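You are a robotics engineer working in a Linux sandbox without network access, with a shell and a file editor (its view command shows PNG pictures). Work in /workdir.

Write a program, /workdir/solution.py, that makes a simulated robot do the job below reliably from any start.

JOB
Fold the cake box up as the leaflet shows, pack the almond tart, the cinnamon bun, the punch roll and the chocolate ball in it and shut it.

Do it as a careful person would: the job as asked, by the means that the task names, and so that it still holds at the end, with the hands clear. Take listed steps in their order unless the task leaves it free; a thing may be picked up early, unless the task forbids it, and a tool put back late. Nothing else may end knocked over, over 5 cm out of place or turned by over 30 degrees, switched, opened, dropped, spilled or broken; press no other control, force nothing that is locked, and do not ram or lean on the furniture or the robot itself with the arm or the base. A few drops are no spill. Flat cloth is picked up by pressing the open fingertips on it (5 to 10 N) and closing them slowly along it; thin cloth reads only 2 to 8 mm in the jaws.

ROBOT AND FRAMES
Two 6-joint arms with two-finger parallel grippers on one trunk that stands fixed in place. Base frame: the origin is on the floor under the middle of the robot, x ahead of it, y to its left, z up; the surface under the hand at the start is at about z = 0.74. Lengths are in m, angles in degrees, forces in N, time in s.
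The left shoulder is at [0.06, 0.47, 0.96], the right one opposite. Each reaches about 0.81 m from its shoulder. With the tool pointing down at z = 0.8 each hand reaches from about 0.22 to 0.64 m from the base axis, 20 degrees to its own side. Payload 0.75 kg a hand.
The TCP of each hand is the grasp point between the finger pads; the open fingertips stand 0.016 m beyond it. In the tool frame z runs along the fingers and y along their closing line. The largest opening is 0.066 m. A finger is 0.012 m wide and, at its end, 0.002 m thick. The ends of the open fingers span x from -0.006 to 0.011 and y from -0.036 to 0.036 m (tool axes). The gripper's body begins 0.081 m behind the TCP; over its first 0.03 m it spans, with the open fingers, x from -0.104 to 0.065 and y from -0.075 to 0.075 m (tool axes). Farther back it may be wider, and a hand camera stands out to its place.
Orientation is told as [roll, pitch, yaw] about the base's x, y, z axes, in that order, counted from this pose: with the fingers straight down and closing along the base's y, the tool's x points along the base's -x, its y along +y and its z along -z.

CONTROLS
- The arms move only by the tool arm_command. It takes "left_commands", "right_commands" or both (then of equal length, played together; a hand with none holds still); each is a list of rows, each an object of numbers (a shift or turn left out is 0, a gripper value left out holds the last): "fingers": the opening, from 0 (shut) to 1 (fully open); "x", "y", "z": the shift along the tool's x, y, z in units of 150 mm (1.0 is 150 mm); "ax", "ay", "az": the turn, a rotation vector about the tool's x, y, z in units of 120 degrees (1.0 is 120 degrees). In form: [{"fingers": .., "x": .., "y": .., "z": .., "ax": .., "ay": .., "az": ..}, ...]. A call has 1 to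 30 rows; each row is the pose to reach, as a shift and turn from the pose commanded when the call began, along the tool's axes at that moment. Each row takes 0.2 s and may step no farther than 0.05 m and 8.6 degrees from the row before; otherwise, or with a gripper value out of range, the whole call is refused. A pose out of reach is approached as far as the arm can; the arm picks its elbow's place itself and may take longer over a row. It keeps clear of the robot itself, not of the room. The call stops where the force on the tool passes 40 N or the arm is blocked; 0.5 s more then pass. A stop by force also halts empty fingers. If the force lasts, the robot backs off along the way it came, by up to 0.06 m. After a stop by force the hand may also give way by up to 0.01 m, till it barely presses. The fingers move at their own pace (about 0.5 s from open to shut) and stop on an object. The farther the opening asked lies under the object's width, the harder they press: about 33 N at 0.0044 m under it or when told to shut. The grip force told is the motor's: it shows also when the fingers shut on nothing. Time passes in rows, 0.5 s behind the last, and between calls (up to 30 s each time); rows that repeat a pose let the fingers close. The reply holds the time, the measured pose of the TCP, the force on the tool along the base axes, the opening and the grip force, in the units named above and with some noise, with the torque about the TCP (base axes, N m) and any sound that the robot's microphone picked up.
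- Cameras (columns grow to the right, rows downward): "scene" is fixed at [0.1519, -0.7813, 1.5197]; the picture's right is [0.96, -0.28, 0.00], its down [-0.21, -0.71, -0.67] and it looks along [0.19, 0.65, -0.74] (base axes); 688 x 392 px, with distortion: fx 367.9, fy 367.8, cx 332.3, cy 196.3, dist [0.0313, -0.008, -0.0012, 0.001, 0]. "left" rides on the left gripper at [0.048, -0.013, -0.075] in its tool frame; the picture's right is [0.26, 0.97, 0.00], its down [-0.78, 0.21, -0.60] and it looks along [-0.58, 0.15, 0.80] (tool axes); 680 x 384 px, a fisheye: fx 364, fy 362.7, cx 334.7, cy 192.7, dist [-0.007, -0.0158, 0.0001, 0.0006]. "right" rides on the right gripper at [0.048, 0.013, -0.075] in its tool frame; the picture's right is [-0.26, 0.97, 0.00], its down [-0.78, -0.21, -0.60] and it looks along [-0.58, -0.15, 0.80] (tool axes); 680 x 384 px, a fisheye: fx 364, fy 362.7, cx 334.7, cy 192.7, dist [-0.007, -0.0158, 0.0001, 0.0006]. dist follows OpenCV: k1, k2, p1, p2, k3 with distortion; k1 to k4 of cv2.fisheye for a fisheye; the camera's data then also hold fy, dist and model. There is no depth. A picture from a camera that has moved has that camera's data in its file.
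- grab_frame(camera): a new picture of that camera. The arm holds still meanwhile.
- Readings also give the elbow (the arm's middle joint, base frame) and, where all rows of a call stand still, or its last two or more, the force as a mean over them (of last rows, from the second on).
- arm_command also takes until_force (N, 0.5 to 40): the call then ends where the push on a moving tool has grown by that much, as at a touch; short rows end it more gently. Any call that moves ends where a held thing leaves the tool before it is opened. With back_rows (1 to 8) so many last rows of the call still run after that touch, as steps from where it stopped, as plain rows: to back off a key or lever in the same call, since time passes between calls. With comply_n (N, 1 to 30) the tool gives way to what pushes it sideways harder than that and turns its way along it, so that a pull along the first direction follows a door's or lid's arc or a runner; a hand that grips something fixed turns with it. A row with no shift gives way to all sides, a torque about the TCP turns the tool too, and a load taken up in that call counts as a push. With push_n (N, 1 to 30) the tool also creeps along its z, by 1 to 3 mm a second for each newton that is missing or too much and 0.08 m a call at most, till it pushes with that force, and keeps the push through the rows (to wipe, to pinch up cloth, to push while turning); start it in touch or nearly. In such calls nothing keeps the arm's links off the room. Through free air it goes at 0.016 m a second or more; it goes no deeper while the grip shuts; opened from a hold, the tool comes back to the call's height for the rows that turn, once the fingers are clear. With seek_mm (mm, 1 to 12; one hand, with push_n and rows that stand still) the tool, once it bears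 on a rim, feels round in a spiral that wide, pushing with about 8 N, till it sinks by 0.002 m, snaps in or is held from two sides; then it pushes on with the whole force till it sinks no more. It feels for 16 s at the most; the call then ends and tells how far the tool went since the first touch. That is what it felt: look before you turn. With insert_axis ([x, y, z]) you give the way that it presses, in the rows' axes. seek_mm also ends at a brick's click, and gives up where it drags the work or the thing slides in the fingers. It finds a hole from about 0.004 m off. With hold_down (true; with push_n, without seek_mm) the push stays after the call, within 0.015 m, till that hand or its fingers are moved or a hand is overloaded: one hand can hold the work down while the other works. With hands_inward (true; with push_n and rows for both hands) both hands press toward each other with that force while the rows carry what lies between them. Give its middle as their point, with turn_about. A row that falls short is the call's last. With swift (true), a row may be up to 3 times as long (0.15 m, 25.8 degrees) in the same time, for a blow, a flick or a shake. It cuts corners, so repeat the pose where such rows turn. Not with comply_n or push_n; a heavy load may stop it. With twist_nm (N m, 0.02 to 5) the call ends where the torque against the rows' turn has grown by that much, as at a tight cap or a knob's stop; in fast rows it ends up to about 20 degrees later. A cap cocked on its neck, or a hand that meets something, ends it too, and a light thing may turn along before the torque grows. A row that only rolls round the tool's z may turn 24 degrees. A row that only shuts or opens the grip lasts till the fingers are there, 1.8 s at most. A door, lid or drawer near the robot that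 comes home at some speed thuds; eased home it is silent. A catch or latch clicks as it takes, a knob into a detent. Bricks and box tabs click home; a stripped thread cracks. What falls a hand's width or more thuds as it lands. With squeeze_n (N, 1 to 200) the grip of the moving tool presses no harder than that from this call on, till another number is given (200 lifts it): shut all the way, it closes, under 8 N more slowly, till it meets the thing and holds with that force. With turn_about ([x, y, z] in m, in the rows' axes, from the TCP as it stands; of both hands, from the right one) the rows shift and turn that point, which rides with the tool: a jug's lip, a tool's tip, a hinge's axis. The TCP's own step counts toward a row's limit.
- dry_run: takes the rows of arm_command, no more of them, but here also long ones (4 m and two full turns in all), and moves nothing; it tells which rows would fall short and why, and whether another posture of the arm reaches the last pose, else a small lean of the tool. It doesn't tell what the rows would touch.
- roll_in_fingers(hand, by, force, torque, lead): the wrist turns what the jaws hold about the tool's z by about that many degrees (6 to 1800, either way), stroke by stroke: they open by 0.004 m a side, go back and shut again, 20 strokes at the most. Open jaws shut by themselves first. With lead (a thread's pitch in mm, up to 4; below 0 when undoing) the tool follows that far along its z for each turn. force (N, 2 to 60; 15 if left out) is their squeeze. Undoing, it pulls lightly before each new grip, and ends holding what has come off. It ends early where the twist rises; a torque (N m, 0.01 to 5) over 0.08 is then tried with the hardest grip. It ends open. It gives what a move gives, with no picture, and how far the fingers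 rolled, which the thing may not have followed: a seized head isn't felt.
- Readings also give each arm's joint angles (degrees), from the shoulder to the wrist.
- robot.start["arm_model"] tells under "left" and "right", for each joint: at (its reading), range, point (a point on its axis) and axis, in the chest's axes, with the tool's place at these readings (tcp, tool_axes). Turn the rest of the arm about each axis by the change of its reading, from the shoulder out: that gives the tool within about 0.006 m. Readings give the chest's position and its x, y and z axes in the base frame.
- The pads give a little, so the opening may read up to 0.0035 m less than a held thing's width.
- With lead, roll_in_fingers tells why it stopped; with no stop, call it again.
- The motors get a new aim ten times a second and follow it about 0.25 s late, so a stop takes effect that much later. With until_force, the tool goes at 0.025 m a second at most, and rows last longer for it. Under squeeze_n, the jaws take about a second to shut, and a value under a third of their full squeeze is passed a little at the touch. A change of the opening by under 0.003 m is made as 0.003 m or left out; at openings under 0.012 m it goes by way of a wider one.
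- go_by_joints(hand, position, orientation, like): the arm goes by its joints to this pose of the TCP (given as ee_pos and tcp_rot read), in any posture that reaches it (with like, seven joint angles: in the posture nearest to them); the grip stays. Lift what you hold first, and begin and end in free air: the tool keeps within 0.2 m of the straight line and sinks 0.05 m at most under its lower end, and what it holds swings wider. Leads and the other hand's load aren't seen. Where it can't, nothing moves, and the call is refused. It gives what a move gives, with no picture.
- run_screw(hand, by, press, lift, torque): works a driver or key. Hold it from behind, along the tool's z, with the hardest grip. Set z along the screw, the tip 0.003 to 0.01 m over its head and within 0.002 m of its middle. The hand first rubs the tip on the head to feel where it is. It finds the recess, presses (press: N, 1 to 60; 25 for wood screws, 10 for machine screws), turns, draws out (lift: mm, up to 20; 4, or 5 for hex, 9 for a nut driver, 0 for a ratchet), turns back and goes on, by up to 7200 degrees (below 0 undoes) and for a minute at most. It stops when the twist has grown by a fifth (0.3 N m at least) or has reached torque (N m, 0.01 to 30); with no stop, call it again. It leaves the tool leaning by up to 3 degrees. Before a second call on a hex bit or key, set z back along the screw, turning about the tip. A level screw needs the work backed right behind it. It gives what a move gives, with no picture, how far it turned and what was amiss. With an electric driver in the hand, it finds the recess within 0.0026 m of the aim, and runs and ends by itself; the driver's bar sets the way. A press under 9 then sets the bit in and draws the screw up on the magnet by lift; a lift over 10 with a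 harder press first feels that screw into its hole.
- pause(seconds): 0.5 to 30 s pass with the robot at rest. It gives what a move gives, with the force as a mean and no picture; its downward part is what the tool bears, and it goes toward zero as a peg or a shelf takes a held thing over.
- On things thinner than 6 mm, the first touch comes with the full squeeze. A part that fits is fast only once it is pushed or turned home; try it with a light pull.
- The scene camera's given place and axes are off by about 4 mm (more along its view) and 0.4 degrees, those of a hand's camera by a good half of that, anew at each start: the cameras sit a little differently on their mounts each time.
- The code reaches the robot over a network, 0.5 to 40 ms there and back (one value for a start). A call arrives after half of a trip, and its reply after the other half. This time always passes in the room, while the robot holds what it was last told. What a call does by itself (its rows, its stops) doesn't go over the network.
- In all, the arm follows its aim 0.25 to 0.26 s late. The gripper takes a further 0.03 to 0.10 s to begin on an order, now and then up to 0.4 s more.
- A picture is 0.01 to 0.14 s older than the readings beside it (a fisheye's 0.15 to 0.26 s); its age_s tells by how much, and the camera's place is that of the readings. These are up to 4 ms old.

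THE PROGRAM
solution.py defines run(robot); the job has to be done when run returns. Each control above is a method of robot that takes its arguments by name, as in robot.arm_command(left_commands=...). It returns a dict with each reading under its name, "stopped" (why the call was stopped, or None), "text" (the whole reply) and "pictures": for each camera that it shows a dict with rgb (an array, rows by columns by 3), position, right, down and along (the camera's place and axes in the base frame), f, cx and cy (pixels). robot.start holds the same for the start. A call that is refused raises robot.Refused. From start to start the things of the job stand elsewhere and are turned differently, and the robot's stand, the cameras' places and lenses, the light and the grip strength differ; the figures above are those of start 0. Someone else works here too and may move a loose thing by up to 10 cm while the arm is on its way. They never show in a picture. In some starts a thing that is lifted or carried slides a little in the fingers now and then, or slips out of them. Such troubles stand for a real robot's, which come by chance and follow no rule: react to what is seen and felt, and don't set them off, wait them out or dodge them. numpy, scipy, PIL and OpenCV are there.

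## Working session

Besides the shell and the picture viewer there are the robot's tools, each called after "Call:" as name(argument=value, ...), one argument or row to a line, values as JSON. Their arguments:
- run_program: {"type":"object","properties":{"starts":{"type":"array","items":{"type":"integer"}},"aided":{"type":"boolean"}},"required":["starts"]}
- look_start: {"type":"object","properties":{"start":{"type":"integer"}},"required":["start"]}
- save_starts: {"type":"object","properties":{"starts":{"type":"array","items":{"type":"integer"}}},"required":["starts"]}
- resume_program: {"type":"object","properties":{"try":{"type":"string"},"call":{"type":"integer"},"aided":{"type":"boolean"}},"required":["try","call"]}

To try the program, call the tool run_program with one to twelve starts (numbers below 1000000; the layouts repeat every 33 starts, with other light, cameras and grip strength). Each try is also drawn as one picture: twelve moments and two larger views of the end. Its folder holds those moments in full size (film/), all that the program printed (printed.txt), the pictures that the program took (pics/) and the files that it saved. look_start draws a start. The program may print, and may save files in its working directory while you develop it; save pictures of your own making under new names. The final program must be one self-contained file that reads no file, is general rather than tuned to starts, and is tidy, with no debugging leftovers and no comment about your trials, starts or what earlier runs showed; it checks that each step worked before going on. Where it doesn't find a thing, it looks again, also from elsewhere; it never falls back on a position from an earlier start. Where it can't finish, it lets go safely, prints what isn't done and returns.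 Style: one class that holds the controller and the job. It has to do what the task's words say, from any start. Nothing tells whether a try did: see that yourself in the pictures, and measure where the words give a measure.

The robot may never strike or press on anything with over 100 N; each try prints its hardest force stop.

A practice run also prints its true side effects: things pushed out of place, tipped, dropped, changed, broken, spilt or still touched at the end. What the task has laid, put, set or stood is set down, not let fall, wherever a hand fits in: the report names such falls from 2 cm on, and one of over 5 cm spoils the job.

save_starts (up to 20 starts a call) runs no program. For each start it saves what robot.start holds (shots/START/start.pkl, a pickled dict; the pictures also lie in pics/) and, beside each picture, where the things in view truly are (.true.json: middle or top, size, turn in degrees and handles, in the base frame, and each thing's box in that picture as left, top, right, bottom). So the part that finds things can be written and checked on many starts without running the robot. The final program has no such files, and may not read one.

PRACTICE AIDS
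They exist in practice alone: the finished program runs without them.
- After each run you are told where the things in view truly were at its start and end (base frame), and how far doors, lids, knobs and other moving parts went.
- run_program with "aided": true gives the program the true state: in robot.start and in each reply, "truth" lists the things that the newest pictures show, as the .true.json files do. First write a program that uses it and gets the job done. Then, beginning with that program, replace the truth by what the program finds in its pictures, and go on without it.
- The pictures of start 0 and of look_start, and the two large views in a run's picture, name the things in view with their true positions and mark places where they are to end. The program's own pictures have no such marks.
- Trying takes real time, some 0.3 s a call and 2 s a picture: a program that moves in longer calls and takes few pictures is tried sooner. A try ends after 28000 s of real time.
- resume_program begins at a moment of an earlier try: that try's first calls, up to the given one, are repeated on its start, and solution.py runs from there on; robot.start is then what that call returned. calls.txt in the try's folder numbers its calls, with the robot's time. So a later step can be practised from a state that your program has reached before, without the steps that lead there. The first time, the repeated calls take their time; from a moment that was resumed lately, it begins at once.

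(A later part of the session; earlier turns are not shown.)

```bash
cd /workdir && sed -n 1,400p job.py
```

```text
from core import *

# For each flap that is lifted off the table: the creases it turns by, its width, and where along it to work.
FLAPS = {'side+': (['side+'], 52.1, 0), 'side-': (['side-'], 52.1, 0), 'inner': (['top', 'inner'], 53.0, 0),
         'wing+': (['wing+'], 44.0, -15), 'wing-': (['wing-'], 44.0, 15), 'flap': (['flap'], 45.4, 0)}
DEPTH = 15.0  # of a pinch over a panel's edge
# For each pastry: length, width, height, its place in the box and the squeeze (N) that holds it without a dent.
PASTRIES = {'almond tart': (59, 44, 24, (33, -33), 2), 'cinnamon bun': (54, 53, 26, (-29, 29), 2),
            'punch roll': (68, 25, 25, (37, 37), 1), 'chocolate ball': (39, 38, 32, (-38, -38), 2.5)}
LOCKED = dict.fromkeys(('front', 'top', 'inner', 'ear+', 'ear-', 'side+', 'side-'), 89.5)
# How the back wall, the lid and its flap may stand while the box is being shut.
LID_DOWN = [(88, 92, 88), (87, 84, 92), (87, 64, 57), (87, 62, 38)]
LID_UP = [(70, 50, 45), (55, 55, 45), (45, 40, 45), (35, 15, 45), (20, 0, 45)]
# How the work is laid out on a table that stands square to the robot, and on one that stands at an angle:
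# the stations (x, y, yaw) where the arms reach each part of the box, the line (normal, distance) beyond which
# the pastries wait, and how far the right hand slants aside so that its wrist is never stretched straight.
SQUARE = {'sides': (388, -200, 180), 'ears': (360, -200, 180), 'front': (340, -135, 180), 'heels': (390, -130, 180),
          'lid': (390, -130, 180), 'far wing': (395, -55, 160), 'back': (340, -135, 180), 'packing': (360, 10, 180),
          'waiting': ((0, 1), 175), 'slant': 0}
OBLIQUE = {'sides': (385, -117, 135), 'ears': (351, -161, 135), 'front': (363, -49, 137), 'heels': (404, -8, 145),
           'lid': (484, -28, 137), 'far wing': (462, 0, 142), 'back': (400, 11, 153), 'packing': (400, 11, 153),
           'waiting': ((0.707, 0.707), 475), 'slant': 22}
# Views of the blank that calibrate a hand: where along it to look, the tool's yaw and tilt, and its height.
CALIBRATION = {'right': ((60, 0, (0, 10), 200), (-60, -50, (15, 0), 130), (-60, 50, (-15, -10), 110),
                         (40, 100, (0, -20), 150), (120, -95, (0, 0), 120), (0, 0, (10, 25), 120)),
               'left': ((-100, -60, (0, 0), 200), (-140, 0, (-20, 0), 130), (-150, -130, (-10, -15), 120),
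                        (-150, 50, (-25, 10), 140), (-160, -90, (0, 15), 110), (-130, -20, (-35, -10), 120))}


def family(name):
    """A panel and all that hang on it."""
    return [name] + [m for n in NAMES if PANELS[n][0] == name for m in family(n)]


def settled(angle):
    """Where a crease springs back to from a fold by this angle."""
    return max(0.0, 0.57 * (angle - 11))


def front_states(*states):
    """The creases' angles for each pair of the front wall's angle and the inner wall's fold."""
    return [{'front': front, 'top': fold / 2, 'inner': fold / 2} for front, fold in states]


def easiest(choices):
    """The rest of the first (stretch, ...) that leaves the arm room to spare, or else of the one that leaves most."""
    needed, *rest = min(choices, key=lambda choice: max(choice[0], 590))
    if needed == np.inf:
        raise Trouble('a place is out of reach')
    return rest


def arc(start, end, step):
    return np.linspace(start, end, int(abs(end - start) / step) + 2)[1:]


class Job(Core):
    # ---- the box's frame

    def at(self, point):
        R, t = panel_frames(self.x)['floor']
        return t - EZ + R @ np.array(point, float)

    def along(self, direction):
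        return turn(EZ, self.x[BOX + 2]) @ np.array(direction, float)

    def angle(self, *creases):
        return sum(self.x[CREASE[name]] for name in creases)

    def grip(self, hand):
        return self.reading[hand + '_gripper_force']

    # ---- looking at the box

    def locate(self, shot, shift=5.0, yaw=2.0, guesses=({},), doubt=4.0):
        """Finds the box in a picture, starting from each guess of some creases' angles."""
        find_edges = self.box_edges(shot)
        self.loosen(shift, yaw)
        x, P, fits = self.x, self.P, []
        for guess in guesses:
            self.x, self.P = x.copy(), P.copy()
            for name, angle in guess.items():
                self.expect(name, angle, doubt)
            prior = self.P.copy()
            free = [BOX, BOX + 1, BOX + 2] + [CREASE[name] for name in guess]
            if len(guesses) > 1:
                self.fit(shot, find_edges, 5, free)
            fits.append((self.merit, self.x, prior))
        self.scores = [float(f[0]) for f in fits]  # DEV
        _, best, self.P = max(fits, key=lambda fit: fit[0])
        self.x = np.r_[x[:BOX], best[BOX:SHOT], x[SHOT:]]
        share = self.fit(shot, find_edges)
        self.seen(shot, share, guesses[0])  # DEV
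        if share < 0.7:
            self.x, self.P = x, P
        return share >= 0.7

    def overlook(self, hand, target, R, height):
        """Takes the hand to where its camera has a place in view, leaning it as far as is needed to reach there."""
        shoulder = SHOULDER[hand]
        for lean in range(0, 50, 3):
            axes = turn(unit(np.cross(target - shoulder, EZ)), lean) @ R
            p = np.r_[target[:2], TABLE] + axes @ [0.3, 0, -1] * height / -axes[2, 2]
            p[0] = max(p[0], 240)
            if stretch(hand, p, axes) < 580:
                with suppress(Stopped):
                    if abs(self.joints_for(hand, p, axes)[5]) < 170:
                        self.hover(hand, p, axes, height)
                        return True
                break
        return False

    def vantages(self, hand, target, R, height=170):
        """Takes the hand to one place after another from which its camera sees the target."""
        for higher, spin in ((0, 0), (0, 90), (0, -90), (50, 40), (50, -40), (0, 180), (30, 135), (30, -135)):
            if self.overlook(hand, target, turn(EZ, spin) @ R, height + higher):
                yield

    def seek(self, shot, reach, spin, guesses=({},), doubt=4.0):
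        """Finds the box in a picture even if it lies far from where it is thought to be."""
        x = self.x.copy()
        spots = [self.spot_box(shot, reach, x[BOX + 2] + np.arange(-spin, spin + 1, 3), guess) for guess in guesses]
        self.x[BOX:BOX + 3], share = max(spots, key=lambda spot: spot[1])
        self.log('seek', share, self.x[BOX:BOX + 3])  # DEV
        if share > 0.15 and self.locate(shot, 10, 3, guesses, doubt):
            return True
        self.x = x
        return False

    def inspect(self, target, R, shift=5.0, yaw=2.0, guesses=({},), doubt=4.0, hand='right', height=170):
        """Finds the box in a picture of a place on it, or failing that from elsewhere; returns the picture."""
        for k, _ in enumerate(self.vantages(hand, target, R, height)):
            shot = self.photo(hand)
            if self.locate(shot, shift * (1 + k), yaw * (1 + k), guesses, doubt) or k and self.seek(shot, 130, 42, guesses, doubt):
                return shot
        raise Trouble('the box is not found')

    def find_blank(self):
        """Finds the flat blank with the scene camera, or failing that with the right hand's."""
        self.x[BOX:BOX + 3] = 420, -80, 180
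        for attempt, camera in enumerate(('scene', 'scene', 'right', 'right', 'right')):
            if attempt == 1:
                self.park('left')
                self.park('right')
            if camera == 'right':
                self.overlook(camera, np.array([400, 200 * attempt - 800, TABLE]), DOWN, 300)
            if self.seek(self.photo(camera), 360, 180):
                return
        raise Trouble('the blank is not found')

    def calibrate(self, hand):
        """Learns where a hand and its camera truly are from pictures of its fingers and the blank."""
        shots = []
        for spot, yaw, tilt, height in CALIBRATION[hand] * 2:
            if len(shots) < 5 and self.overlook(hand, self.at([0, spot, 0]), turn([*tilt, 0]) @ turn(EZ, yaw) @ DOWN, height):
                shot = self.photo(hand)
                if len(shots) < 2:
                    self.fit_fingers(shot)
                if self.locate(shot, 0, 0) or self.seek(shot, 130, 42):
                    shots.append(shot)
        if len(shots) < 4:
            raise Trouble(f'the {hand} camera does not see the blank')

    # ---- simple moves

    def leaned(self, hand, p, R):
        """The pose, with the tool leaning toward the shoulder as far as is needed to reach it."""
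        shoulder = SHOULDER[hand]
        for lean in range(0, 50, 3):
            axes = turn(unit(np.cross(p - shoulder, EZ)), lean) @ R
            if stretch(hand, p, axes) < 588:
                return p, axes
        raise Trouble('a place is out of reach')

    def hover(self, hand, p, R, height=110.0, opening=66):
        """Rises clear of the box and goes over a place."""
        p0, R0 = self.tool(hand, self.goal[hand])
        if p0[2] < TABLE + 105 or self.gap[hand] != opening:
            above = self.leaned(hand, np.r_[p0[:2], max(p0[2], TABLE + 110)], R0)
            self.move(hand, [(*above, None), (*above, opening)], speed=40)
        q = self.joints_for(hand, *self.leaned(hand, np.r_[p[:2], TABLE + height], R))
        if abs(q - self.goal[hand]).max() > 0.5:
            self.jump(hand, q)

    def park(self, hand):
        """Takes a hand out of the other one's way."""
        q = solve(hand, np.array([300, -400 * SIDE[hand], TABLE + 310]), DOWN)
        p0, R0 = self.tool(hand, self.goal[hand])
        if p0[2] < TABLE + 150:
            self.move(hand, [(*self.leaned(hand, np.r_[p0[:2], TABLE + 160], R0), None)])
        if abs(q - self.goal[hand]).max() > 0.5:
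            self.jump(hand, q)

    @staticmethod
    def upright(hand, p, across):
        """Axes of a tool that points down and closes along a direction, with the wrist turned least."""
        across = across * (1 if np.cross(p - SHOULDER[hand], across)[2] > 0 else -1)
        return np.c_[np.cross(across, -EZ), across, -EZ]

    def stands_at(self, station):
        off = self.layout[station] - self.x[BOX:BOX + 3]
        return np.linalg.norm(off[:2]) < 10 and abs(wrap(off[2])) < 4

    def drag(self, place):
        """Slides the flat blank to (x, y) with the right hand's open fingertips pressed on its floor."""
        hand = 'right'
        self.survey()
        for _ in range(5):
            way = np.r_[place - self.x[BOX:BOX + 2], 0]
            if np.linalg.norm(way) < 14:
                return
            R = self.upright(hand, self.at([0, 0, 30]), self.along(EY))
            p = self.at([0, 0, 3.4]) - R @ TIP
            self.hover(hand, p, R)
            with suppress(Stopped):
                self.move(hand, [(p + 22 * EZ, R, 66), (p + 5 * EZ, R, 66)])
                self.move(hand, [(p, R, 66)], speed=3, press=16, wait=1)
                start = self.tool(hand)[0]
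                self.move(hand, [(p + way + 4 * unit(way), R, 66)], speed=10, press=16, wait=1)
                self.x[BOX:BOX + 2] += (self.tool(hand)[0] - start)[:2]
                self.note('dragged')  # DEV
            p, R = self.tool(hand)
            self.move(hand, [(p + 6 * EZ, R, 66)], speed=4)
            self.survey(shift=8, yaw=3)
        raise Trouble('the blank does not slide to its place')

    # ---- folding flaps that lie flat

    def crease(self, name):
        """The point on the table under a flap's crease where it is worked, and the way out over the flap."""
        creases, _, offset = FLAPS[name]
        parent, _, axis, _ = PANELS[creases[0]]
        R, t = panel_frames(self.x)[parent]
        point = np.mean([PANELS[c][1] for c in creases], 0) + offset * np.array(axis)
        return np.r_[(t + R @ [*point, 0])[:2], TABLE], unit(np.cross(EZ, R @ [*axis, 0]))

    def straddle(self, hand, origin, out, outer=False, pitch=0.0):
        """Poses with the fingers closing along `out`: the inner (or outer) fingertip at (u, z), rolled inward."""
        R0 = turn(out, pitch) @ self.upright(hand, origin + 60 * EZ, out)
        side = np.sign(R0[:, 1] @ out) * (1 if outer else -1)

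        def pose(u, z, roll, span, opening=None):
            rolled = turn(np.cross(out, EZ), roll) @ R0
            tip = origin + u * out + z * EZ
            return tip - rolled @ (TIP + [0, side * span / 2, 0]), rolled, span if opening is None else opening
        return pose

    def stance(self, name):
        """Poses with one fingertip `inset` behind a flap's crease and the other beyond the flap."""
        # A slanted hand works off the middle, so that it still rolls down between the ears.
        (origin, out), slant = self.crease(name), -0.6 * self.layout['slant'] * (name == 'inner')
        pose = self.straddle('right', origin + 1.65 * slant * np.cross(EZ, out), out, pitch=slant)
        return lambda inset, z, *rest: pose(-inset, z + 3.4, *rest)

    def softness(self, hand):
        """How far a newton lifts the tool."""
        q = self.goal[hand]
        return chain(hand, q + servo_error(hand, q, 1)[0] - servo_error(hand, q)[0])[0][2] - chain(hand, q)[0][2]

    def bear_down(self, hand, pose, force):
        """Comes down onto a pose and presses there until the arm reads this force."""
        self.move(hand, [pose], speed=3, press=0.8 * force, wait=1)
        for _ in range(3):
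            missing = force - self.reading[hand + '_contact_force'][2]
            if abs(missing) < 2.5:
                break
            self.move(hand, [pose], press=min(self.press[hand] + 1.2 * missing, 55), steady=True, wait=1)

    def push(self, hand, pose, force, tolerance=1.5):
        """Goes to a pose against a springy load of about this force, pressing more or less until it is there."""
        self.move(hand, [pose], speed=6, spin=4, jaws=4, press=force, wait=1)
        for _ in range(3):
            high = self.tool(hand)[0][2] - pose[0][2]
            if abs(high) < tolerance or self.press[hand] > force + 12:
                return
            self.move(hand, [pose], press=self.press[hand] + np.clip(high / self.softness(hand), -5, 5), steady=True, wait=1)

    def set_tips(self, pose, inset, span, force, drop):
        """Sets the inner fingertip on the card and the outer one `drop` lower; returns the roll for that."""
        asked = 0.7 * drop
        roll = -np.degrees(asked / span)
        self.move('right', [pose(inset, 25, roll, span), pose(inset, 4, roll, span)])
        self.trim('right')
        self.bear_down('right', pose(inset, 0, roll, span), force)
        for _ in range(3):
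            tilt = self.tool('right')[1][2, 1] * np.sign(pose(inset, 0, -10, span)[1][2, 1])
            missing = drop - tilt * self.opening('right')
            if missing < 0.25 or asked > drop + 0.6:
                break
            asked += missing + 0.1
            roll = -np.degrees(asked / span)
            self.pressed(pose(inset, 0, roll, span), force, wait=1)
        return roll

    def pressed(self, pose, force=None, **options):
        """Moves the right hand on while it presses, easing or adding to the press toward a force."""
        missing = 0 if force is None else np.clip(force - self.reading['right_contact_force'][2], -14, 3)
        self.move('right', [pose], press=self.press['right'] + missing, steady=True, **options)

    def take_off(self, hand, opening):
        """Eases the press, opens the fingers about the lower one and draws them away along their length."""
        for _ in range(3):
            p, R = self.tool(hand)
            eased = [(p, R, None)] if self.press[hand] > 5 else []
            p = p + 3 * EZ + R[:, 1] * np.clip(R[2, 1] / 0.4, -1, 1) * max(opening - self.opening(hand), 0) / 2
            with suppress(Stopped):
                away = self.leaned(hand, p + 25 * EZ - 50 * R[:, 2], R)
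                return self.move(hand, [*eased, (p, R, opening), (p, R, opening), (*away, opening)])
        raise Trouble('a hand is stuck')

    def straighten(self, hand):
        """Opens the fingers and turns the hand upright, both about the lower fingertip, and then lifts it."""
        for _ in range(3):
            p, R = self.tool(hand)
            low = -np.clip(R[2, 1] / 0.15, -1, 1)
            tip = p + R @ (TIP + [0, low * self.opening(hand) / 2, 0]) + 4 * EZ
            upright = turn(0.8 * np.degrees(np.cross(R[:, 2], -EZ))) @ R
            poses = [(tip + rise * EZ - axes @ (TIP + [0, low * 33, 0]), axes, 66)
                     for rise, axes in ((0, R), (0, R), (3, upright), (60, upright))]
            with suppress(Stopped):
                return self.move(hand, poses[:3] + [(*self.leaned(hand, *poses[3][:2]), 66)])
        raise Trouble('a hand is stuck')

    def follow_tips(self, name):
        """Takes the crease to lie just beyond the inner fingertip, which drags the blank a little."""
        p, R = self.tool('right')
        crease, out = self.crease(name)
        tip = min((p + R @ (TIP + [0, s * self.opening('right') / 2, 0]) - crease) @ out for s in (1, -1))
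        self.x[BOX:BOX + 2] += np.clip(tip + 6, -8, 8) * out[:2]

    def roll_up(self, pose, inset, squeeze):
        """Rolls the hand about its inner fingertip and back, so that the outer one lifts the edge that it bears on.

        The hand draws inward as it rolls, which makes the table's friction help to hold the card.
        """
        shut = self.opening('right') - 12
        for roll in (14, 26, 36, 45):
            self.pressed(pose(inset + roll / 6, 0, roll, self.opening('right') - 1, shut), 23, spin=4, squeeze_n=squeeze)
            self.note('rolled', name=self.doing)  # DEV
        self.pressed(pose(inset + 7, 0, 44, self.opening('right') + 5), 12, squeeze_n=200)
        self.pressed(pose(inset + 6, 0, 40, 66), jaws=7)
        self.pressed(pose(inset + 5, 0, 12, 66), 10)

    def prise(self, name, attempt):
        """Lifts a flat flap: its edge is squeezed toward a fingertip behind the crease, and the hand rolls."""
        width, inset = FLAPS[name][1], 7.5
        self.hover('right', *self.stance(name)(inset, 0, 0, 55)[:2], 70)
        self.locate(self.photo('right'), 1, 0.3)
        pose = self.stance(name)
        roll = self.set_tips(pose, inset, width + inset + 4, 26, (1.6, 2.0, 1.2)[attempt % 3])
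        self.note('down', name=name)  # DEV
        span, squeeze = width + inset - 1.5, width + inset - 3.5
        for _ in range(3):
            self.pressed(pose(inset, 0, roll, span, squeeze), wait=1)
            self.note('squeeze', name=name)  # DEV
            if self.grip('right') > 6:
                break
            squeeze -= 3.1
        self.roll_up(pose, inset, 8)

    def lever(self, name):
        """Folds a flap whose edge stands off the table: closes on it as far as it gives way, then rolls."""
        creases, width, _ = FLAPS[name]
        pose, inset, angle = self.stance(name), 5 + 4 * len(creases), self.angle(*creases)
        self.hover('right', *pose(inset, 0, 0, 55)[:2])
        span = width * np.cos(np.radians(angle)) + inset
        self.set_tips(pose, inset, min(66, span + 6), 24, 0)
        self.note('down', name=name)  # DEV
        span += 1
        while span > 0.66 * width + inset and self.grip('right') < 5:
            span -= 3.2
            self.pressed(pose(inset, 0, 0, span + 0.5, span), wait=1)
            self.note('closed', name=name)  # DEV
        if self.grip('right') >= 5:
            return self.roll_up(pose, inset, 5.5)
        self.pressed(pose(inset, 0, 0, inset + 3), jaws=3.5, wait=1)
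        self.note('slid', name=name)  # DEV
        # The lid's flap is folded no farther than it has to be, since its spring holds the lid shut.
        for roll, force in ((14, 22), (27, 20), (3, 19)) if name == 'flap' else ((22, 22), (45, 19), (3, 19)):
            self.pressed(pose(inset, 0, roll, inset + 3 - roll / 15), force)
            self.note('rolled', name=name)  # DEV
        self.pressed(pose(inset, 0, 0, 45), jaws=10)

    def lift_flap(self, name):
        creases, width, _ = FLAPS[name]
        self.doing = name  # DEV
        angles, failed = [self.angle(*creases)], 0
        for attempt in range(10):
            guesses = [{crease: angle / len(creases) for crease in creases} for angle in angles]
            self.inspect(*self.stance(name)(7, 0, 0, 55)[:2], guesses=guesses, doubt=6 / len(creases))
            angle, angles = self.angle(*creases), range(0, 73, 12)
            if angle > min(52, 62 - 2 * attempt):
                return
            with suppress(Stopped):
                if angle < 9:
                    failed += 1
                    self.prise(name, failed - 1)
                else:
                    self.lever(name)
            self.follow_tips(name)
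```

```bash
cd /workdir && sed -n 400,770p job.py
```

```text
            self.follow_tips(name)
            self.straighten('right')
        raise Trouble(f'the {name} does not come up')

    # ---- folding flaps that stand

    def held(self, hand, name, spot, toward, end, offset=0.0, signs=(1, -1)):
        """How far an arm has to stretch to pinch a panel at a spot, with its fingers along `toward`, and its poses.

        Their share runs from 0, the box as it is, to 1, with the entries of the state that `end` gives as (from, to).
        """
        x, z = self.x.copy(), np.r_[toward, 0.0]

        def grasp(sign):
            def pose(share, back=0.0, opening=0.0, lift=0.0, lag=0.0):
                for i, (first, last) in end.items():
                    x[i] = first + share * (last - first)
                R, t = panel_frames(x)[name]
                # With lag the hand turns back about the outer fingertip, and opens to leave the edge room.
                axes = R @ turn([*PANELS[name][2], 0], -lag) @ np.c_[np.cross(sign * EZ, z), sign * EZ, z]
                gap = lag and 3 + 34 * np.sin(np.radians(lag))
                tip = t + R @ (np.r_[spot, -1 if lag else offset] - back * z) + lift * EZ
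                return tip - axes @ (TIP - [0, sign * gap / 2, 0]), axes, opening + gap
            return pose

        def twist(pose):
            joints = [self.joints_for(hand, *pose(share)[:2]) for share in np.linspace(0, 1, 8)]
            return np.inf if any(q is None for q in joints) else abs(np.unwrap([q[5] for q in joints], period=360)).max()
        best = min(map(grasp, signs), key=twist)
        return max(stretch(hand, *best(share)[:2]) for share in (0, 0.5, 1)) if twist(best) < 172 else np.inf, best

    def pinch(self, hand, pose, gap):
        self.hover(hand, *pose(0, 60)[:2])
        self.move(hand, [pose(0, 40, gap), pose(0, 0, gap)])
        self.trim(hand, 1.5, 2)
        self.move(hand, [pose(0)], wait=2, squeeze_n=200)
        self.note('pinched', hand)  # DEV
        if not 0.35 < self.opening(hand) < 9:
            raise Stopped('the fingers have not got the card')

    def bend(self, name, spot, toward, start, most, gap, deepest=None, tilt=0.0):
        """Pinches a standing panel and turns it past upright, so that it springs back to about upright.

        Where the table stops the hand, the outer fingertip alone presses the panel on to `deepest`.
        A tilt presses the box's far edge on the table, which keeps the box from turning along.
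        Returns whether the fingers had the panel.
        """
        turned, start = easiest((*self.held('right', name, spot, toward, {CREASE[name]: (first, most)}), first)
                                for first in start + np.arange(0, 19, 6))
        corner, tilted, press, done = self.at([*PANELS[name][1], 0]), turn(self.along(EX), tilt), 0 if tilt else 3, False

        def pose(angle, **options):
            p, R, opening = turned((angle - start) / (most - start), **options)
            return corner + tilted @ (p - corner) + 0.5 * abs(tilt) * EZ, tilted @ R, opening
        with suppress(Stopped):
            self.pinch('right', turned, gap)
            self.move('right', [pose(angle) for angle in [start, *arc(start, most, 6.2)]], spin=7, press=press)
            self.note('bent')  # DEV
            if deepest:
                lag = deepest - np.interp(deepest, (160, 170), (97, 90))
                slack = [pose(most + 4, lag=12), pose(most + 14, lag=35), pose(deepest - 7, lag=lag - 8)]
                self.move('right', slack[:1], press=12, jaws=3.1)
                self.note('slack')  # DEV
                self.move('right', slack[1:], speed=6, spin=5, press=12, jaws=3.1)
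                self.note('lagged')  # DEV
                self.push('right', pose(deepest, lag=lag), 12)
                self.note(f'flat {self.press["right"]:.0f}')  # DEV
                self.move('right', slack[::-1], speed=6, spin=5, press=10, jaws=3.1)
                self.move('right', [pose(most - 3)], press=press, wait=1)
                self.note('again')  # DEV
            rest = settled(deepest or most)
            self.move('right', [*map(pose, arc(most - 3, rest, 6.2)), turned((rest - start) / (most - start))], spin=7, press=press)
            done = True
        self.take_off('right', 24)
        return done

    def fold_wall(self, name, deepest=163, least=81):
        """Folds a side or a wing up from flat, so that it stands at the least angle or more."""
        _, point, axis, _ = PANELS[name]
        out = np.array([-axis[1], axis[0]])
        spot = point + FLAPS[name][2] * np.array(axis) + (FLAPS[name][1] - DEPTH) * out
        self.lift_flap(name)
        for attempt in range(4):
            self.bend(name, spot, -out, max(self.angle(name), 77), 135, 44, deepest + 2 * attempt)
            guesses = [{name: angle, **dict.fromkeys(family(name)[1:], ears)} for angle, ears in ((86, -25), (81, -8), (70, 0))]
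            self.inspect(*self.stance(name)(45, 0, 0, 0)[:2], guesses=guesses, doubt=8)
            if self.angle(name) > least - attempt:
                return
        raise Trouble(f'the {name} does not stay up')

    def fold_ear(self, name):
        """Turns an ear of a standing side inward."""
        sx, sy = np.sign(PANELS[name][1])
        angles, bent = (-35, -10), False
        for _ in range(5):
            p = self.at([75 * sx, 90 * sy, 0])
            R = self.upright('right', p + 100 * EZ, self.along([0.8 * sy, 0.6 * sx, 0]))
            self.inspect(p, R, 8, 4, [{name: angle} for angle in angles], 10)
            if bent and self.angle(name) > 66:
                return
            start = max(self.angle(name), -15)
            bent = self.bend(name, (119.5 * sx, 120 * sy), (-sx, 0), start, 162, 50, tilt=3 * sy)
            angles = (80, 60, 35) if bent else (80, 55, 25, -10, -35)
        raise Trouble(f'the {name} does not stay in')

    def carrying(self, name, station):
        """The stretch, the poses and the hand for taking the box to a station by one of its walls."""
        origin, place = self.x[BOX:BOX + 3], np.array(self.layout[station], float)
        place[2] = origin[2] + wrap(place[2] - origin[2])
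        end = {BOX + i: (origin[i], place[i]) for i in range(3)}
        if name == 'front':
            return *self.held('left', name, (30, -124), (0, 1), end, offset=2.3), 'left'
        s, stands = np.sign(PANELS[name][1][0]), np.clip(self.angle(name), 82, 89)
        return *self.held('right', name, (119 * s, 40), (-s, 0), {**end, CREASE[name]: (stands, stands)}), 'right'

    def carry(self, station, walls=('side-', 'side+')):
        """Takes the box to a station by the first of these walls that is in easy reach."""
        for _ in range(4):
            if self.stands_at(station):
                return
            pose, hand = easiest(self.carrying(name, station) for name in walls)
            if hand == 'left':
                self.park('right')
            with suppress(Stopped):
                self.pinch(hand, pose, 30)
                self.move(hand, [pose(share, lift=3) for share in np.linspace(0, 1, 4)] + [pose(1)], speed=15, spin=4, wait=1)
                self.x[BOX:BOX + 3] = self.layout[station]
                self.note('carried', hand)  # DEV
            self.take_off(hand, 24)
            self.park('left')
            self.survey()
        raise Trouble('the box does not come to its place')

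    def survey(self, middle=70, **options):
        p = self.at([0, middle, 0])
        self.inspect(p, self.upright('right', p + 100 * EZ, self.along(EY)), **options)

    # ---- the front wall

    def hold_floor(self, hand, lean, offset=22):
        """Presses the box's floor with one hand, which leans to its own side to leave room for the other."""
        s = SIDE[hand]
        R = turn(self.along(EX), -s * lean) @ np.c_[self.along(-s * EY), self.along(-s * EX), -EZ]
        p = self.at([0, offset * s, 5]) - R @ TIP
        self.hover(hand, p, R, 130)
        self.move(hand, [(p + 20 * EZ, R, 66), (p + 5 * EZ, R, 66)])
        self.bear_down(hand, (p, R, 66), 20)

    def raise_front(self):
        """Lifts the front wall by the inner wall, which leaves both of them standing off the table."""
        guesses = ({},)
        for _ in range(5):
            p = self.at([0, -110, 0])
            self.inspect(p, self.upright('left', p + 100 * EZ, self.along(EY)), guesses=guesses, doubt=5, hand='left')
            front, fold = self.angle('front'), self.angle('top', 'inner')
            if front > 22:
                return
            end = {CREASE['front']: (front, 80), CREASE['top']: (fold / 2, 6), CREASE['inner']: (fold / 2, 6)}
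            pose, = easiest([self.held('left', 'inner', (20, -176), (0, 1), end)])
            with suppress(Stopped):
                self.pinch('left', pose, 36)
                self.move('left', [pose(share) for share in arc(0, 1, 0.1)], wait=1)
                self.note('raised', 'left')  # DEV
                self.move('left', [pose(share) for share in arc(1, 0.5, 0.1)])
            self.take_off('left', 30)
            guesses = front_states((36, 42), (20, 42), (2, 50))
        raise Trouble('the front wall does not come up')

    def roll_front(self):
        """One left fingertip rolls the inner wall over the ears and down, while the other backs the front wall."""
        origin, out, x = self.at([30, -87.1, 0]), self.along(-EY), self.x.copy()

        def pose(front, fold, depth, back=0.0, shut=False):
            x[[CREASE['front'], CREASE['top'], CREASE['inner']]] = front, fold / 2, fold / 2
            R, t = panel_frames(x)['inner']
            tip = t + R @ [0, -143.9 - depth, -1 - back] - origin
            lean = min(48, 180 - front - fold / 2)
            slope, wall = np.radians([lean, front])
            span = ((tip[2] - 1) * np.cos(wall) - tip @ out * np.sin(wall) + 2.5) / np.sin(wall + slope)
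            span = max(span, 36) if front < 70 else span
            # Toward the end the hand leans aside, to leave room for the other.
            straddle = self.straddle('left', origin, out, pitch=-np.interp(fold, (125, 178), (0, 20)))
            return straddle(tip @ out, tip[2], -lean, span, 0 if shut else span)
        start = self.angle('front'), self.angle('top', 'inner'), 21
        self.hover('left', *pose(*start, 25)[:2], 130)
        self.move('left', [pose(*start, 25)])
        for front, fold, depth in (start, (60, 60, 22), (80, 66, 23), (88, 76, 24), (89, 100, 26), (89, 125, 28), (89, 150, 28),
                                   (89, 165, 23), (90, 178, 17)):
            self.push('left', pose(max(front, start[0]), max(fold, start[1]), depth), 3 if 70 < fold < 160 else 0)
            self.note(f'sleeve {fold:.0f} press {self.press["left"]:.0f}', 'left')  # DEV
        # Tabs that catch on the floor are drawn up over it.
        for depth, force in ((16, 0), (14, -8), (12, -14)):
            self.move('left', [pose(90, 180, depth, shut=True)], wait=2, press=force, squeeze_n=18)
            self.note('shut', 'left')  # DEV
            if 3 < self.opening('left') < 7:
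                return self.move('left', [pose(90, 180, depth + 1, shut=True)], wait=1, press=7, squeeze_n=6)
        raise Stopped('the inner wall is not down')

    def lock_front(self, clicks):
        """Presses on the wall's top with the back of a right finger, until the count of clicks is reached."""
        pose = self.straddle('right', self.at([-45, -84, 0]), self.along(-EY))
        self.take_off('right', 66)
        self.hover('right', *pose(-60, 0, 66, 0)[:2], opening=0)
        self.move('right', [pose(15, 85, 66, 0), pose(15, 67, 66, 0)], speed=15)
        self.trim('right', 1.5, 1)
        with suppress(Stopped):
            for force in (14, 21, 27, 32):
                if self.clicks < clicks:
                    self.bear_down('right', pose(15, 58, 66, 0), force)
                    self.note(f'ridge {self.grip("left")}')  # DEV
        self.move('right', [pose(15, 62, 66, 0), pose(10, 80, 66, 0), pose(-80, 115, 66, 0)])

    def fold_front(self):
        """Stands the front wall up and locks the inner wall, while the right hand holds the box down."""
        stance = (22, 48) if self.layout['slant'] else (35, 22)
        for _ in range(5):
            clicks = self.clicks + 2
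            with suppress(Stopped):
                self.hold_floor('right', *stance)
                self.raise_front()
                self.roll_front()
                if self.clicks < clicks:
                    self.lock_front(clicks)
            if self.clicks < clicks and not self.press['right']:
                self.hold_floor('right', *stance)
            self.take_off('left', 66 if self.clicks < clicks else 30)
            self.note('off', 'left')  # DEV
            self.park('left')
            self.take_off('right', 66)
            self.survey(0, guesses=[LOCKED, *front_states((75, 150), (60, 120), (50, 100), (36, 60), (36, 42))], doubt=5)
            if self.angle('front') > 82 and self.angle('top', 'inner') > 165:
                for name, angle in LOCKED.items():
                    self.expect(name, angle, 0.5)
                return
        raise Trouble('the front wall does not lock')

    def sweep_heel(self, name):
        """One right fingertip sweeps a heel round, until the fingers press it against its side; it springs back square."""
        s = np.sign(PANELS[name][1][0])

        def pose(u, v, span, z=37):
            return self.straddle('right', self.at([83.5 * s, 81 + v, 0]), self.along(s * EX), pitch=-15 * s)(u, z, 0, span)
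        way = [pose(-12, 27, 37), pose(-25, 15, 37), pose(-29, 0, 36), pose(-27, -14, 30), pose(-18, -25, 20)]
        self.hover('right', *pose(38, 29, 14)[:2], opening=14)
        self.move('right', [pose(38, 29, 14, 60), pose(38, 29, 14)])
        self.move('right', [pose(10, 29, 37), *way], speed=7, jaws=5, wait=1, squeeze_n=12)
        self.note('swept')  # DEV
        self.move('right', [pose(-1, -28, 0)], speed=3, jaws=5, wait=3)
        self.note('crimped')  # DEV
        if 3 < self.opening('right') < 9:
            self.expect(name, 92, 2)
        self.move('right', way[:1:-1] + [pose(-29, 8, 36), pose(-29, 10, 36, 75)], speed=8, jaws=8, squeeze_n=200)
        self.note('freed')  # DEV

    def fold_heels(self):
        """Turns both heels in, while the left hand holds the box down."""
        heels = ['heel+', 'heel-']
        for _ in range(4):
            with suppress(Stopped):
                self.hold_floor('left', 35)
                for name in heels:
                    self.sweep_heel(name)
            self.take_off('right', 40)
            self.take_off('left', 66)
            self.park('left')
            self.survey()
            heels = [name for name in heels if self.angle(name) < 80]
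            if not heels:
                return
        raise Trouble('the heels do not stay in')

    # ---- the lid

    def raise_lid(self):
        """Lifts the lid by a wing until the back wall is upright, and lets it sink back to where it stays.

        Where the arm does not reach that far, the lid trails behind the wall.
        """
        for _ in range(4):
            with suppress(Stopped):
                self.hold_floor('left', 28)
                self.note('held', 'left')  # DEV
                ends = [{CREASE['back']: (self.angle('back'), 92), CREASE['lid']: (self.angle('lid'), -trail)} for trail in range(0, 41, 5)]
                pose, = easiest(self.held('right', 'wing-', (-109, 232), unit([1, -1]), end, signs=(-1,)) for end in ends)
                self.pinch('right', pose, 30)
                self.move('right', [pose(share) for share in arc(0, 1, 0.07)], wait=1)
                self.note('raised')  # DEV
                self.move('right', [pose(share) for share in arc(1, 0.5, 0.07)], wait=1)
                self.note('lowered')  # DEV
            self.take_off('right', 30)
            self.take_off('left', 66)
            self.park('left')
            self.survey(guesses=[{'back': back, 'lid': lid} for back, lid in ((20, -1), (32, -1), (20, -12), (10, -1), (0, 0))])
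            if self.angle('back') > 10:
                return
        raise Trouble('the back wall does not come up')

    def lid_point(self, wall, lid, flap, name, y):
        """Where (Y, Z) in the box's frame the outer face of the lid or its flap lies at these angles."""
        x = np.zeros(SIZE)
        x[[CREASE['back'], CREASE['lid'], CREASE['flap']]] = wall, lid, flap
        R, t = panel_frames(x)[name]
        return (t + R @ [0, y, -1])[1:] - [0, TABLE]

    def behind_lid(self, wall, lid, reach=21, lean=0, span=66):
        """The right hand's pose with one fingertip behind the lid, `reach` from its end, and the other before it."""
        straddle = self.straddle('right', self.at([0, 0, 0]), self.along(EY), outer=True, pitch=-self.layout['slant'])
        if wall + lid >= 90:
            return straddle(*self.lid_point(wall, lid, 0, 'lid', 307 - reach), -lean, span)
        lean = np.clip(0.7 * (70 - wall - lid), 0, 35)
        return straddle(*(self.lid_point(wall, lid, 0, 'lid', 307) - (reach + lean / 4) * turn(EZ, lean)[1::-1, 0]), -lean, span)

    def lower_lid(self):
        """One right fingertip gets under the lid's end, pushes the lid over and hands it to the left."""
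        wall, lid = self.angle('back'), self.angle('lid')
        p, R, _ = self.behind_lid(wall, lid)
        p = p + 12 * unit(self.along(EY) - R[:, 2] * (R[:, 2] @ self.along(EY)))
        p[2] = max(p[2], TABLE + 42)
        self.hover('right', p - 90 * R[:, 2], R, p[2] - TABLE + 90)
        self.move('right', [(p, R, 66)])
        self.note('forked')  # DEV
        self.move('right', [self.behind_lid(angle, lid) for angle in arc(wall, 90, 6)], speed=15, wait=1)
        self.note('upright')  # DEV
        # The other finger passes over the flap's edge before the hand slides back along the lid.
        self.move('right', [self.behind_lid(90, angle, 20, angle) for angle in arc(max(lid, 0), 45, 5)], speed=12, wait=1)
        self.note('over')  # DEV
        self.move('right', [self.behind_lid(90, 45 + 21 * share, 20 + 64 * share, 45, 66 - 50 * share ** 2)
                            for share in arc(0, 1, 0.1)], speed=10, jaws=8, wait=1)
        self.note('66')  # DEV
        self.expect('back', 90, 2)
        self.take_lid(66)
        p, R = self.tool('right')
        self.move('right', [(p + 15 * EZ, R, None)])

    def on_lid(self, lid, reach, lean, span):
        """The left hand's pose with one fingertip on the lid, `reach` from its end, and the other toward the flap."""
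        straddle = self.straddle('left', self.at([0, 0, 0]), self.along(EY), outer=True)
        return straddle(*self.lid_point(87, lid, 0, 'lid', 307 - reach), lean, span)

    def take_lid(self, lid):
        """The left hand comes down on the lid's end, with one fingertip on each side of the flap's crease."""
        p, R, span = self.on_lid(lid - 6, 20, 12, 46)
        self.hover('left', p - 30 * self.along(EY), R, p[2] - TABLE + 40, span)
        self.move('left', [self.on_lid(angle, 20, 12, span) for angle in (lid - 6, *arc(lid - 6, 72, 6))], speed=12, wait=1)
        self.note('taken', 'left')  # DEV

    def front_box(self):
        """One left fingertip stands before the box, so that it cannot slide away from the right hand."""
        pose = self.straddle('left', self.at([0, 0, 0]), self.along(-EY))
        self.hover('left', *pose(160, 0, -55, 16)[:2], opening=16)
        self.move('left', [pose(120, 38, -55, 16), pose(91, 38, -55, 16)], speed=15)
        self.note('fronted', 'left')  # DEV

    def back_box(self):
        """One right fingertip pushes the back wall upright, and the other keeps the lid from rising."""
        pose = self.straddle('right', self.at([0, 0, 0]), self.along(EY), outer=True, pitch=-self.layout['slant'])
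        behind = 105 + 52 * np.cos(np.radians(self.angle('back')))
        if self.in_box(self.tool('right')[0])[1] > 150:
            self.hover('right', *pose(behind + 60, 0, -65, 64)[:2], 130)
        self.move('right', [pose(behind + 10, 70, -65, 64), pose(behind, 37, -65, 64)])
        self.move('right', [pose(89, 37, -65, 64), pose(89, 37, -41, 64)], speed=6, spin=4, wait=1)
        self.trim('right', 1.5, 2)
        self.note('backed')  # DEV

    def tuck_flap(self, most):
        """The left fingers fold the flap under the lid by this much and put it in behind the front."""
        def pose(lid, fold, reach, touch):
            across = self.lid_point(87, lid, 0, 'lid', 307 - reach) - self.lid_point(87, lid, fold, 'flap', 307 + touch)
            return self.on_lid(lid, reach, np.degrees(np.arctan2(across[1], across[0])), np.linalg.norm(across))
        for share in arc(0, 1, 0.26):
            self.move('left', [pose(72, 53 + share * (most - 53), 20 + 24 * share, 32 - 5 * share)], speed=4, spin=4, jaws=3.1, wait=1)
```

```bash
cd /workdir && sed -n 770,1118p job.py
```

```text
            self.move('left', [pose(72, 53 + share * (most - 53), 20 + 24 * share, 32 - 5 * share)], speed=4, spin=4, jaws=3.1, wait=1)
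            self.note('tucking', 'left')  # DEV
            if self.grip('left') > 10:
                raise Stopped('the flap does not fold')
        self.trim('left')
        self.note('tucked', 'left')  # DEV
        self.move('left', [pose(80, most - 2, 44, 26)], speed=3, wait=1)
        self.note('entered', 'left')  # DEV
        self.move('left', [self.on_lid(81, 36, 12, 66), self.on_lid(85, 34, 8, 66)], speed=4, spin=4, jaws=7, wait=1)
        self.note('freed', 'left')  # DEV

    def press_lid(self):
        """One left fingertip presses the lid home; returns whether it has got there."""
        self.hover('left', *self.on_lid(80, 31, 5, 66)[:2], 150)
        self.move('left', [self.on_lid(78, 31, 5, 66)])
        for lid, force in ((88, 2), (91, 4), (91, 9)):
            pose = self.on_lid(lid, 31, 5, 66)
            self.move('left', [pose], speed=5, spin=4, press=force, wait=1)
            self.note(f'home {lid} {self.tool("left")[0][2] - pose[0][2]:.1f}', 'left')  # DEV
            if lid > 90 and self.tool('left')[0][2] < pose[0][2] + 2:
                return True
        return False

    def leave_lid(self, hand):
        """Draws a hand away along its fingers, slowly since the lid may follow, and lifts it."""
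        p, R = self.tool(hand)
        if p[2] < TABLE + 215:
            p = p - 70 * R[:, 2]
            with suppress(Stopped):
                self.move(hand, [(*self.leaned(hand, p, R), 66)], speed=10)
                self.move(hand, [(*self.leaned(hand, np.r_[(p - 50 * R[:, 2])[:2], max(p[2], TABLE + 200)], R), None)])

    def see_lid(self, states):
        """Finds from the front how the lid stands; returns whether it stays down, as only its flap tucked in makes it."""
        guesses = [dict(zip(('back', 'lid', 'flap'), state)) for state in states]
        shot = self.inspect(self.at([0, -70, 0]), turn(EZ, self.x[BOX + 2] + 90) @ DOWN, guesses=guesses, doubt=6, hand='left', height=250)
        shown = max(self.spot_pastry(shot, name, self.at([*PASTRIES[name][3], 0]), 15)[1] for name in PASTRIES)
        self.log('shown', shown)  # DEV
        return self.angle('back') > 82 and self.angle('back', 'lid') > 165 and shown < 0.5

    def shut_lid(self):
        """Brings the lid down and tucks its flap in; returns whether it has then been pressed home."""
        if self.angle('back', 'lid') < 70:
            self.lower_lid()
        else:
            self.front_box()
        self.back_box()
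        for most in (108, 112, 116, 112):
            self.leave_lid('left')
            if self.see_lid(LID_DOWN):
                return self.press_lid()
            with suppress(Stopped):
                self.take_lid(min(self.angle('back', 'lid') - 87, 72))
                self.tuck_flap(most)
        return False

    # ---- the pastries

    def scan(self, x, yaw):
        """Sweeps the table with the hand cameras for the missing pastries and for free room."""
        scores = {name: 0.55 for name in PASTRIES if name not in self.places}
        for y in (330, 190, 50, -80, -220):
            hand, other = HANDS[::1 if y > 0 else -1]
            if y < 0 and min(scores.values(), default=1) > 0.7:
                break
            self.park(other)
            if self.overlook(hand, np.array([x, y, TABLE]), turn(EZ, yaw * SIDE[hand]) @ DOWN, 260):
                shot = self.photo(hand)
                self.map_table(shot)
                for name in scores:
                    place, score = self.spot_pastry(shot, name, np.array([460, y]), 265)
                    if score > scores[name]:
                        scores[name], self.places[name] = score, place
        self.log('scan', {n[:5]: (round(v, 2), self.places.get(n)) for n, v in scores.items()})  # DEV

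    def look_at(self, name):
        """Looks closely at where a pastry was last seen; returns the hand that has found it there, if any."""
        for _ in range(3):
            target = np.r_[self.places[name][:2], TABLE]
            hand, other = HANDS[::1 if stretch('left', target) < max(690, stretch('right', target)) else -1]
            self.park(other)
            for _ in self.vantages(hand, target, turn(EZ, (90 if target[0] < 300 else 30) * SIDE[hand]) @ DOWN):
                shot = self.photo(hand)
                place, score = self.spot_pastry(shot, name, target, 30)
                self.seen_pastry(shot, name, place, score)  # DEV
                if score > 0.55 and abs(place[:2] - target[:2]).max() < 22:
                    self.places[name] = place
                    return hand
                place, score = self.spot_pastry(shot, name, target, 140)
                if score > 0.65:
                    self.places[name] = place
                    break
            else:
                return None
        return None

    def find(self, name):
        """Finds a pastry, searching the table if it is not where it was; returns the hand that is best placed for it."""
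        for sweep in (None, (400, 90), (480, 40), (320, 110)):
            if sweep:
                self.places.pop(name, None)
                self.scan(*sweep)
            hand = name in self.places and self.look_at(name)
            if hand:
                return hand
        raise Trouble(f'the {name} is not found')

    def room(self, point, but):
        """How far a point lies from the box's walls, once they stand, and from all pastries but one."""
        gaps = [np.linalg.norm(point[:2] - place[:2]) - PASTRIES[name][0] / 2 for name, place in self.places.items() if name != but]
        if self.angle('front') > 45:
            gaps.append(abs(abs(self.in_box(point)).max() - 83) - 8)
        return min(gaps, default=200)

    def in_box(self, point):
        return (point[:2] - self.x[BOX:BOX + 2]) @ turn(EZ, self.x[BOX + 2])[:2, :2]

    def in_the_way(self, point, margin=0.0):
        """How far a point lies inside the room that the work needs."""
        normal, distance = self.layout['waiting']
        card = np.linalg.norm(self.in_box(point) - EDGE_PLACE[:, :2], axis=1).min() if self.angle('front') < 45 else np.inf
        return np.maximum(np.array([distance - point[:2] @ normal, 265 - point[0], 50 - card]) + margin, 0).sum()

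    def grasps(self, hand, name, shift=0.0):
        """The ways to grip a pastry across its width and shift it, as (cost, TCP, axes, opening), the best first."""
        length, width, height = PASTRIES[name][:3]
        centre, is_round, found = np.r_[self.places[name][:2], TABLE + height / 2], length < width + 5, []
        outward = np.cross(unit(np.r_[(centre - SHOULDER[hand])[:2], 0]), EZ)
        for spin in range(0, 360, 20) if is_round else (55, 70, 90, 110, 125, 235, 250, 270, 290, 305):
            across = turn(EZ, self.places[name][2] + spin) @ EX
            for lean in range(0, 46, 3):
                R = turn(EY if centre[0] < 270 else outward, lean) @ np.c_[np.cross(across, -EZ), across, -EZ]
                slant = abs(R[2, 1])
                gap = min(66, width + np.clip(30 - 55 * slant, 10, 22))
                depth = (height / 2 - 4 + 3 * slant - gap / 2 * slant) / -R[2, 2]
                p = centre - R @ (TIP - depth * EZ)
                if stretch(hand, p + shift, R) < 585 and self.reaches(hand, p, R):
                    room = min(self.room(at + s * (gap / 2 + 9) * across, name) for s in (1, -1) for at in (centre, centre + shift))
                    cost = 80 * slant + 0.5 * lean + 4 * max(20 - room, 0) + (0 if is_round else abs(spin % 180 - 90)) \
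                        + 0.05 * abs(self.joints_for(hand, p, R)[5]) + 100 * (R[2, 0] > 0.6)
                    found.append((cost, p, R, gap))
                    break
        return sorted(found, key=lambda grasp: grasp[0])

    def take(self, hand, name, p, R, gap):
        """Makes sure that a pastry is still there, and closes the fingers gently on it."""
        self.hover(hand, p + 90 * R[:, 2] / R[2, 2], R)
        self.move(hand, [(p + 45 * R[:, 2] / R[2, 2], R, gap)])
        shot, place = self.photo(hand), self.places[name][:2].copy()
        seen, score = self.spot_pastry(shot, name, place, 30)
        self.seen_pastry(shot, name, seen, score)  # DEV
        # The hand's shadow may hide it; then it counts as there once it has been found in the same place again.
        if (score < 0.35 or np.linalg.norm(seen[:2] - place) > 12) and np.linalg.norm(place - self.doubted) > 5:
            self.doubted = place
            return False
        self.doubted = np.zeros(2)
        self.move(hand, [(p - 6 * R[:, 2], R, gap), (p, R, gap)], wait=1)
        self.trim(hand, 2, 1)
        for wait in (9, 2, 2, 2, 2, 2):
            before = self.opening(hand)
            self.move(hand, [(p, R, 0)], wait=wait, squeeze_n=PASTRIES[name][4])
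            self.note('gripped', hand)  # DEV
            if before - self.opening(hand) < 1:
                if before < PASTRIES[name][1] + 2:
                    break
                # Fingertips that drag on the table stop the jaws early.
                p = p + 2 * EZ
        return self.holds(hand, name)

    def transfer(self, hand, name, grasp, way, spot):
        """Carries a pastry along (TCP, axes) poses and sets it down at the last, which puts it at `spot`."""
        try:
            if self.take(hand, name, *grasp):
                for poses, speed, place in ((way[:1], 25, self.places[name]), (way[1:-1], 25, spot), (way[-1:], 5, spot)):
                    self.move(hand, [(*pose, 0) for pose in poses], speed=speed, wait=1, again=0)
                    self.note('carrying', hand)  # DEV
                    if not self.holds(hand, name):
                        break
                    self.places[name][:2] = place[:2]
        except Stopped:
            here, R = self.tool(hand)
            self.places[name][:2] = here[:2]
            if self.holds(hand, name) and here[2] > way[-1][0][2] + 8:
                with suppress(Stopped):
                    self.move(hand, [(np.r_[here[:2], way[-1][0][2]], R, 0)], speed=8, wait=1)
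        p, R = self.tool(hand, self.goal[hand])
        gap = min(66, max(self.opening(hand), PASTRIES[name][1]) + 8)
        self.move(hand, [(p, R, gap)], steady=True, wait=2)
        self.move(hand, [(p - 30 * R[:, 2], R, gap), (*self.leaned(hand, p - 30 * R[:, 2] + 60 * EZ, R), gap)], squeeze_n=200)

    def holds(self, hand, name):
        return self.opening(hand) > 0.55 * PASTRIES[name][1]

    def set_aside(self, hand, name, attempt):
        """The left hand moves a pastry to free room among the waiting ones; the right brings it to the left."""
        centre = self.places[name][:2].copy()

        def cost(spot):
            return (10 if hand == 'left' else 0.5) * self.in_the_way(spot, 15) + 0.5 * np.linalg.norm(spot - centre) \
                + max(stretch('left', spot), 530) + 2 * max(stretch(hand, spot), 575) \
                - 3 * min(self.room(spot, name), 58) - 4 * min(self.on_table(spot), 40)
        spots = [spot for spot in MAP_CORNER + MAP_STEP * np.argwhere(np.ones(MAP_SHAPE))
                 if self.on_table(spot) > 24 and self.room(spot, name) > PASTRIES[name][0] / 2 + 10 and stretch(hand, spot) < 700]
        for spot in sorted(spots, key=cost)[:40:4]:
            shift = np.r_[spot - centre, 1]
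            grasps = self.grasps(hand, name, shift)
            for _, p, R, gap in grasps[attempt:] + grasps[:attempt]:
                if self.reaches(hand, p + shift, R):
                    self.log('aside', name, hand, centre, spot, R[2], gap)  # DEV
                    way = [(p + 40 * EZ, R)] + [(p + shift + rise * EZ, R) for rise in (40, 8, 0)]
                    return self.transfer(hand, name, (p, R, gap), way, spot)
        raise Trouble(f'there is no room for the {name} within reach')

    def stow(self, name):
        """Sets a pastry into its corner of the box, with the fingers closing along the diagonal."""
        corner = np.array([*PASTRIES[name][3], 0])
        centre, spot, plans = np.r_[self.places[name][:2], TABLE], self.at(corner), []
        for cost, p, R, gap in self.grasps('left', name):
            for across in (self.along(corner), self.along(-corner)):
                spin = wrap(np.degrees(np.arctan2(across[1], across[0]) - np.arctan2(R[1, 1], R[0, 1])))
                end, axes = spot + turn(EZ, spin) @ (p - centre) + 3 * EZ, turn(EZ, spin) @ R
                first, last = self.joints_for('left', p, R), self.joints_for('left', end + 62 * EZ, axes)
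                if last is not None and abs(last[5]) < 165 and abs(last[5] - first[5]) < 170:
                    plans.append((cost + 0.1 * abs(spin), p, R, gap, end, axes))
        if not plans:
            raise Trouble('the box is out of reach')
        _, p, R, gap, end, axes = min(plans, key=lambda plan: plan[0])
        # The pastry stays low until it nears the box's wall.
        middle = self.at([0, 0, 0])
        near = p + max(0, 1 - 170 / np.linalg.norm((p - middle)[:2])) * np.r_[(middle - p)[:2], 0]
        way = [(p + 40 * EZ, R), (near + 40 * EZ, R), (near + 66 * EZ, R), (near + 66 * EZ, R), (end + 63 * EZ, axes),
               (end + 8 * EZ, axes), (end, axes)]
        self.transfer('left', name, (p, R, gap), way, spot)

    def clear_away(self, name):
        """Brings a pastry to where it waits for the box."""
        for attempt in range(6):
            hand = self.find(name)
            if not self.in_the_way(self.places[name], -15 * (attempt > 0)) and stretch('left', self.places[name][:2]) < 690:
                return
            self.set_aside(hand, name, attempt // 2)
        raise Trouble(f'the {name} stays in the way')

    def pack(self, name):
        for attempt in range(7):
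            if abs(self.in_box(self.places[name])).max() > 80:
                self.park('right')
                self.inspect(self.at([0, -20, 0]), turn(EZ, -30) @ DOWN, hand='left')
            hand = self.find(name)
            place = self.in_box(self.places[name])
            if np.linalg.norm(place - PASTRIES[name][3]) < 20:
                return
            far = stretch('left', self.places[name][:2]) > 615 and attempt < 3
            if abs(place).max() > 80 and (far or hand == 'right' or self.in_the_way(self.places[name], -25)):
                self.set_aside(hand, name, attempt // 2)
            else:
                self.stow(name)
        raise Trouble(f'the {name} does not get into the box')

    # ---- the job

    def prepare(self):
        self.find_blank()
        for hand, other in (HANDS[::-1], HANDS):
            self.park(other)
            self.calibrate(hand)
        self.scan(400, 90)
        # A table that stands at an angle leaves a gap in front of the left arm.
        self.layout = SQUARE if self.on_table((290, 200)) > -25 else OBLIQUE
        self.log('layout', self.on_table((290, 200)))  # DEV
        # The long pastries go first and get the nearest places, since they leave the hand least freedom.
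        for name in sorted(PASTRIES, key=lambda name: PASTRIES[name][1] - PASTRIES[name][0]):
            self.clear_away(name)
        self.park('left')
        x, y, yaw = self.layout['sides']
        self.drag(np.array([x - 0.6 * max(wrap(self.x[BOX + 2] - yaw), 0), np.clip(self.x[BOX + 1], y - 50, y)]))

    def fold_sides(self):
        self.fold_wall('side+')
        self.carry('sides', ['side+'])
        self.fold_wall('side-')

    def fold_front_ears(self):
        self.carry('ears')
        self.fold_ear('ear+')
        self.fold_ear('ear-')

    def fold_front_walls(self):
        self.lift_flap('inner')
        self.carry('front')
        self.fold_front()

    def fold_back_ears(self):
        self.carry('heels')
        self.fold_heels()

    def fold_lid_flaps(self):
        self.carry('lid')
        self.lift_flap('flap')
        self.fold_wall('wing+', 173, 87)
        self.carry('far wing')
        self.fold_wall('wing-', 173, 87)

    def fold_back_wall(self):
        self.carry('back', ['front', 'side+'])
        self.raise_lid()

    def pack_pastries(self):
        self.carry('packing', ['front', 'side+'])
        for name in PASTRIES:
            self.pack(name)

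    def shut_box(self):
        self.park('left')
        self.survey()
        for _ in range(3):
            home = False
            with suppress(Stopped):
                home = self.shut_lid()
            for hand in HANDS:
                self.leave_lid(hand)
                self.park(hand)
            self.call('pause', seconds=10)
            if self.see_lid(LID_DOWN + LID_UP) and home:
                return
        raise Trouble('the lid does not stay shut')

    def steps(self):
        return [self.prepare, self.fold_sides, self.fold_front_ears, self.fold_front_walls, self.fold_back_ears,
                self.fold_lid_flaps, self.fold_back_wall, self.pack_pastries, self.shut_box]

    def withdraw(self):
        """Lets go of whatever the hands touch and takes them away."""
        for hand in HANDS:
            with suppress(Trouble):
                if self.tool(hand)[0][2] < TABLE + 150:
                    self.take_off(hand, 66)
            with suppress(Trouble):
                self.park(hand)

    def run(self):
        steps = self.steps()
        try:
            while steps:
                steps[0]()
                steps.pop(0)
        except Trouble as trouble:
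            print(f'Stopped because {trouble}. Not done:', ', '.join(step.__name__.replace('_', ' ') for step in steps))
        self.withdraw()
```

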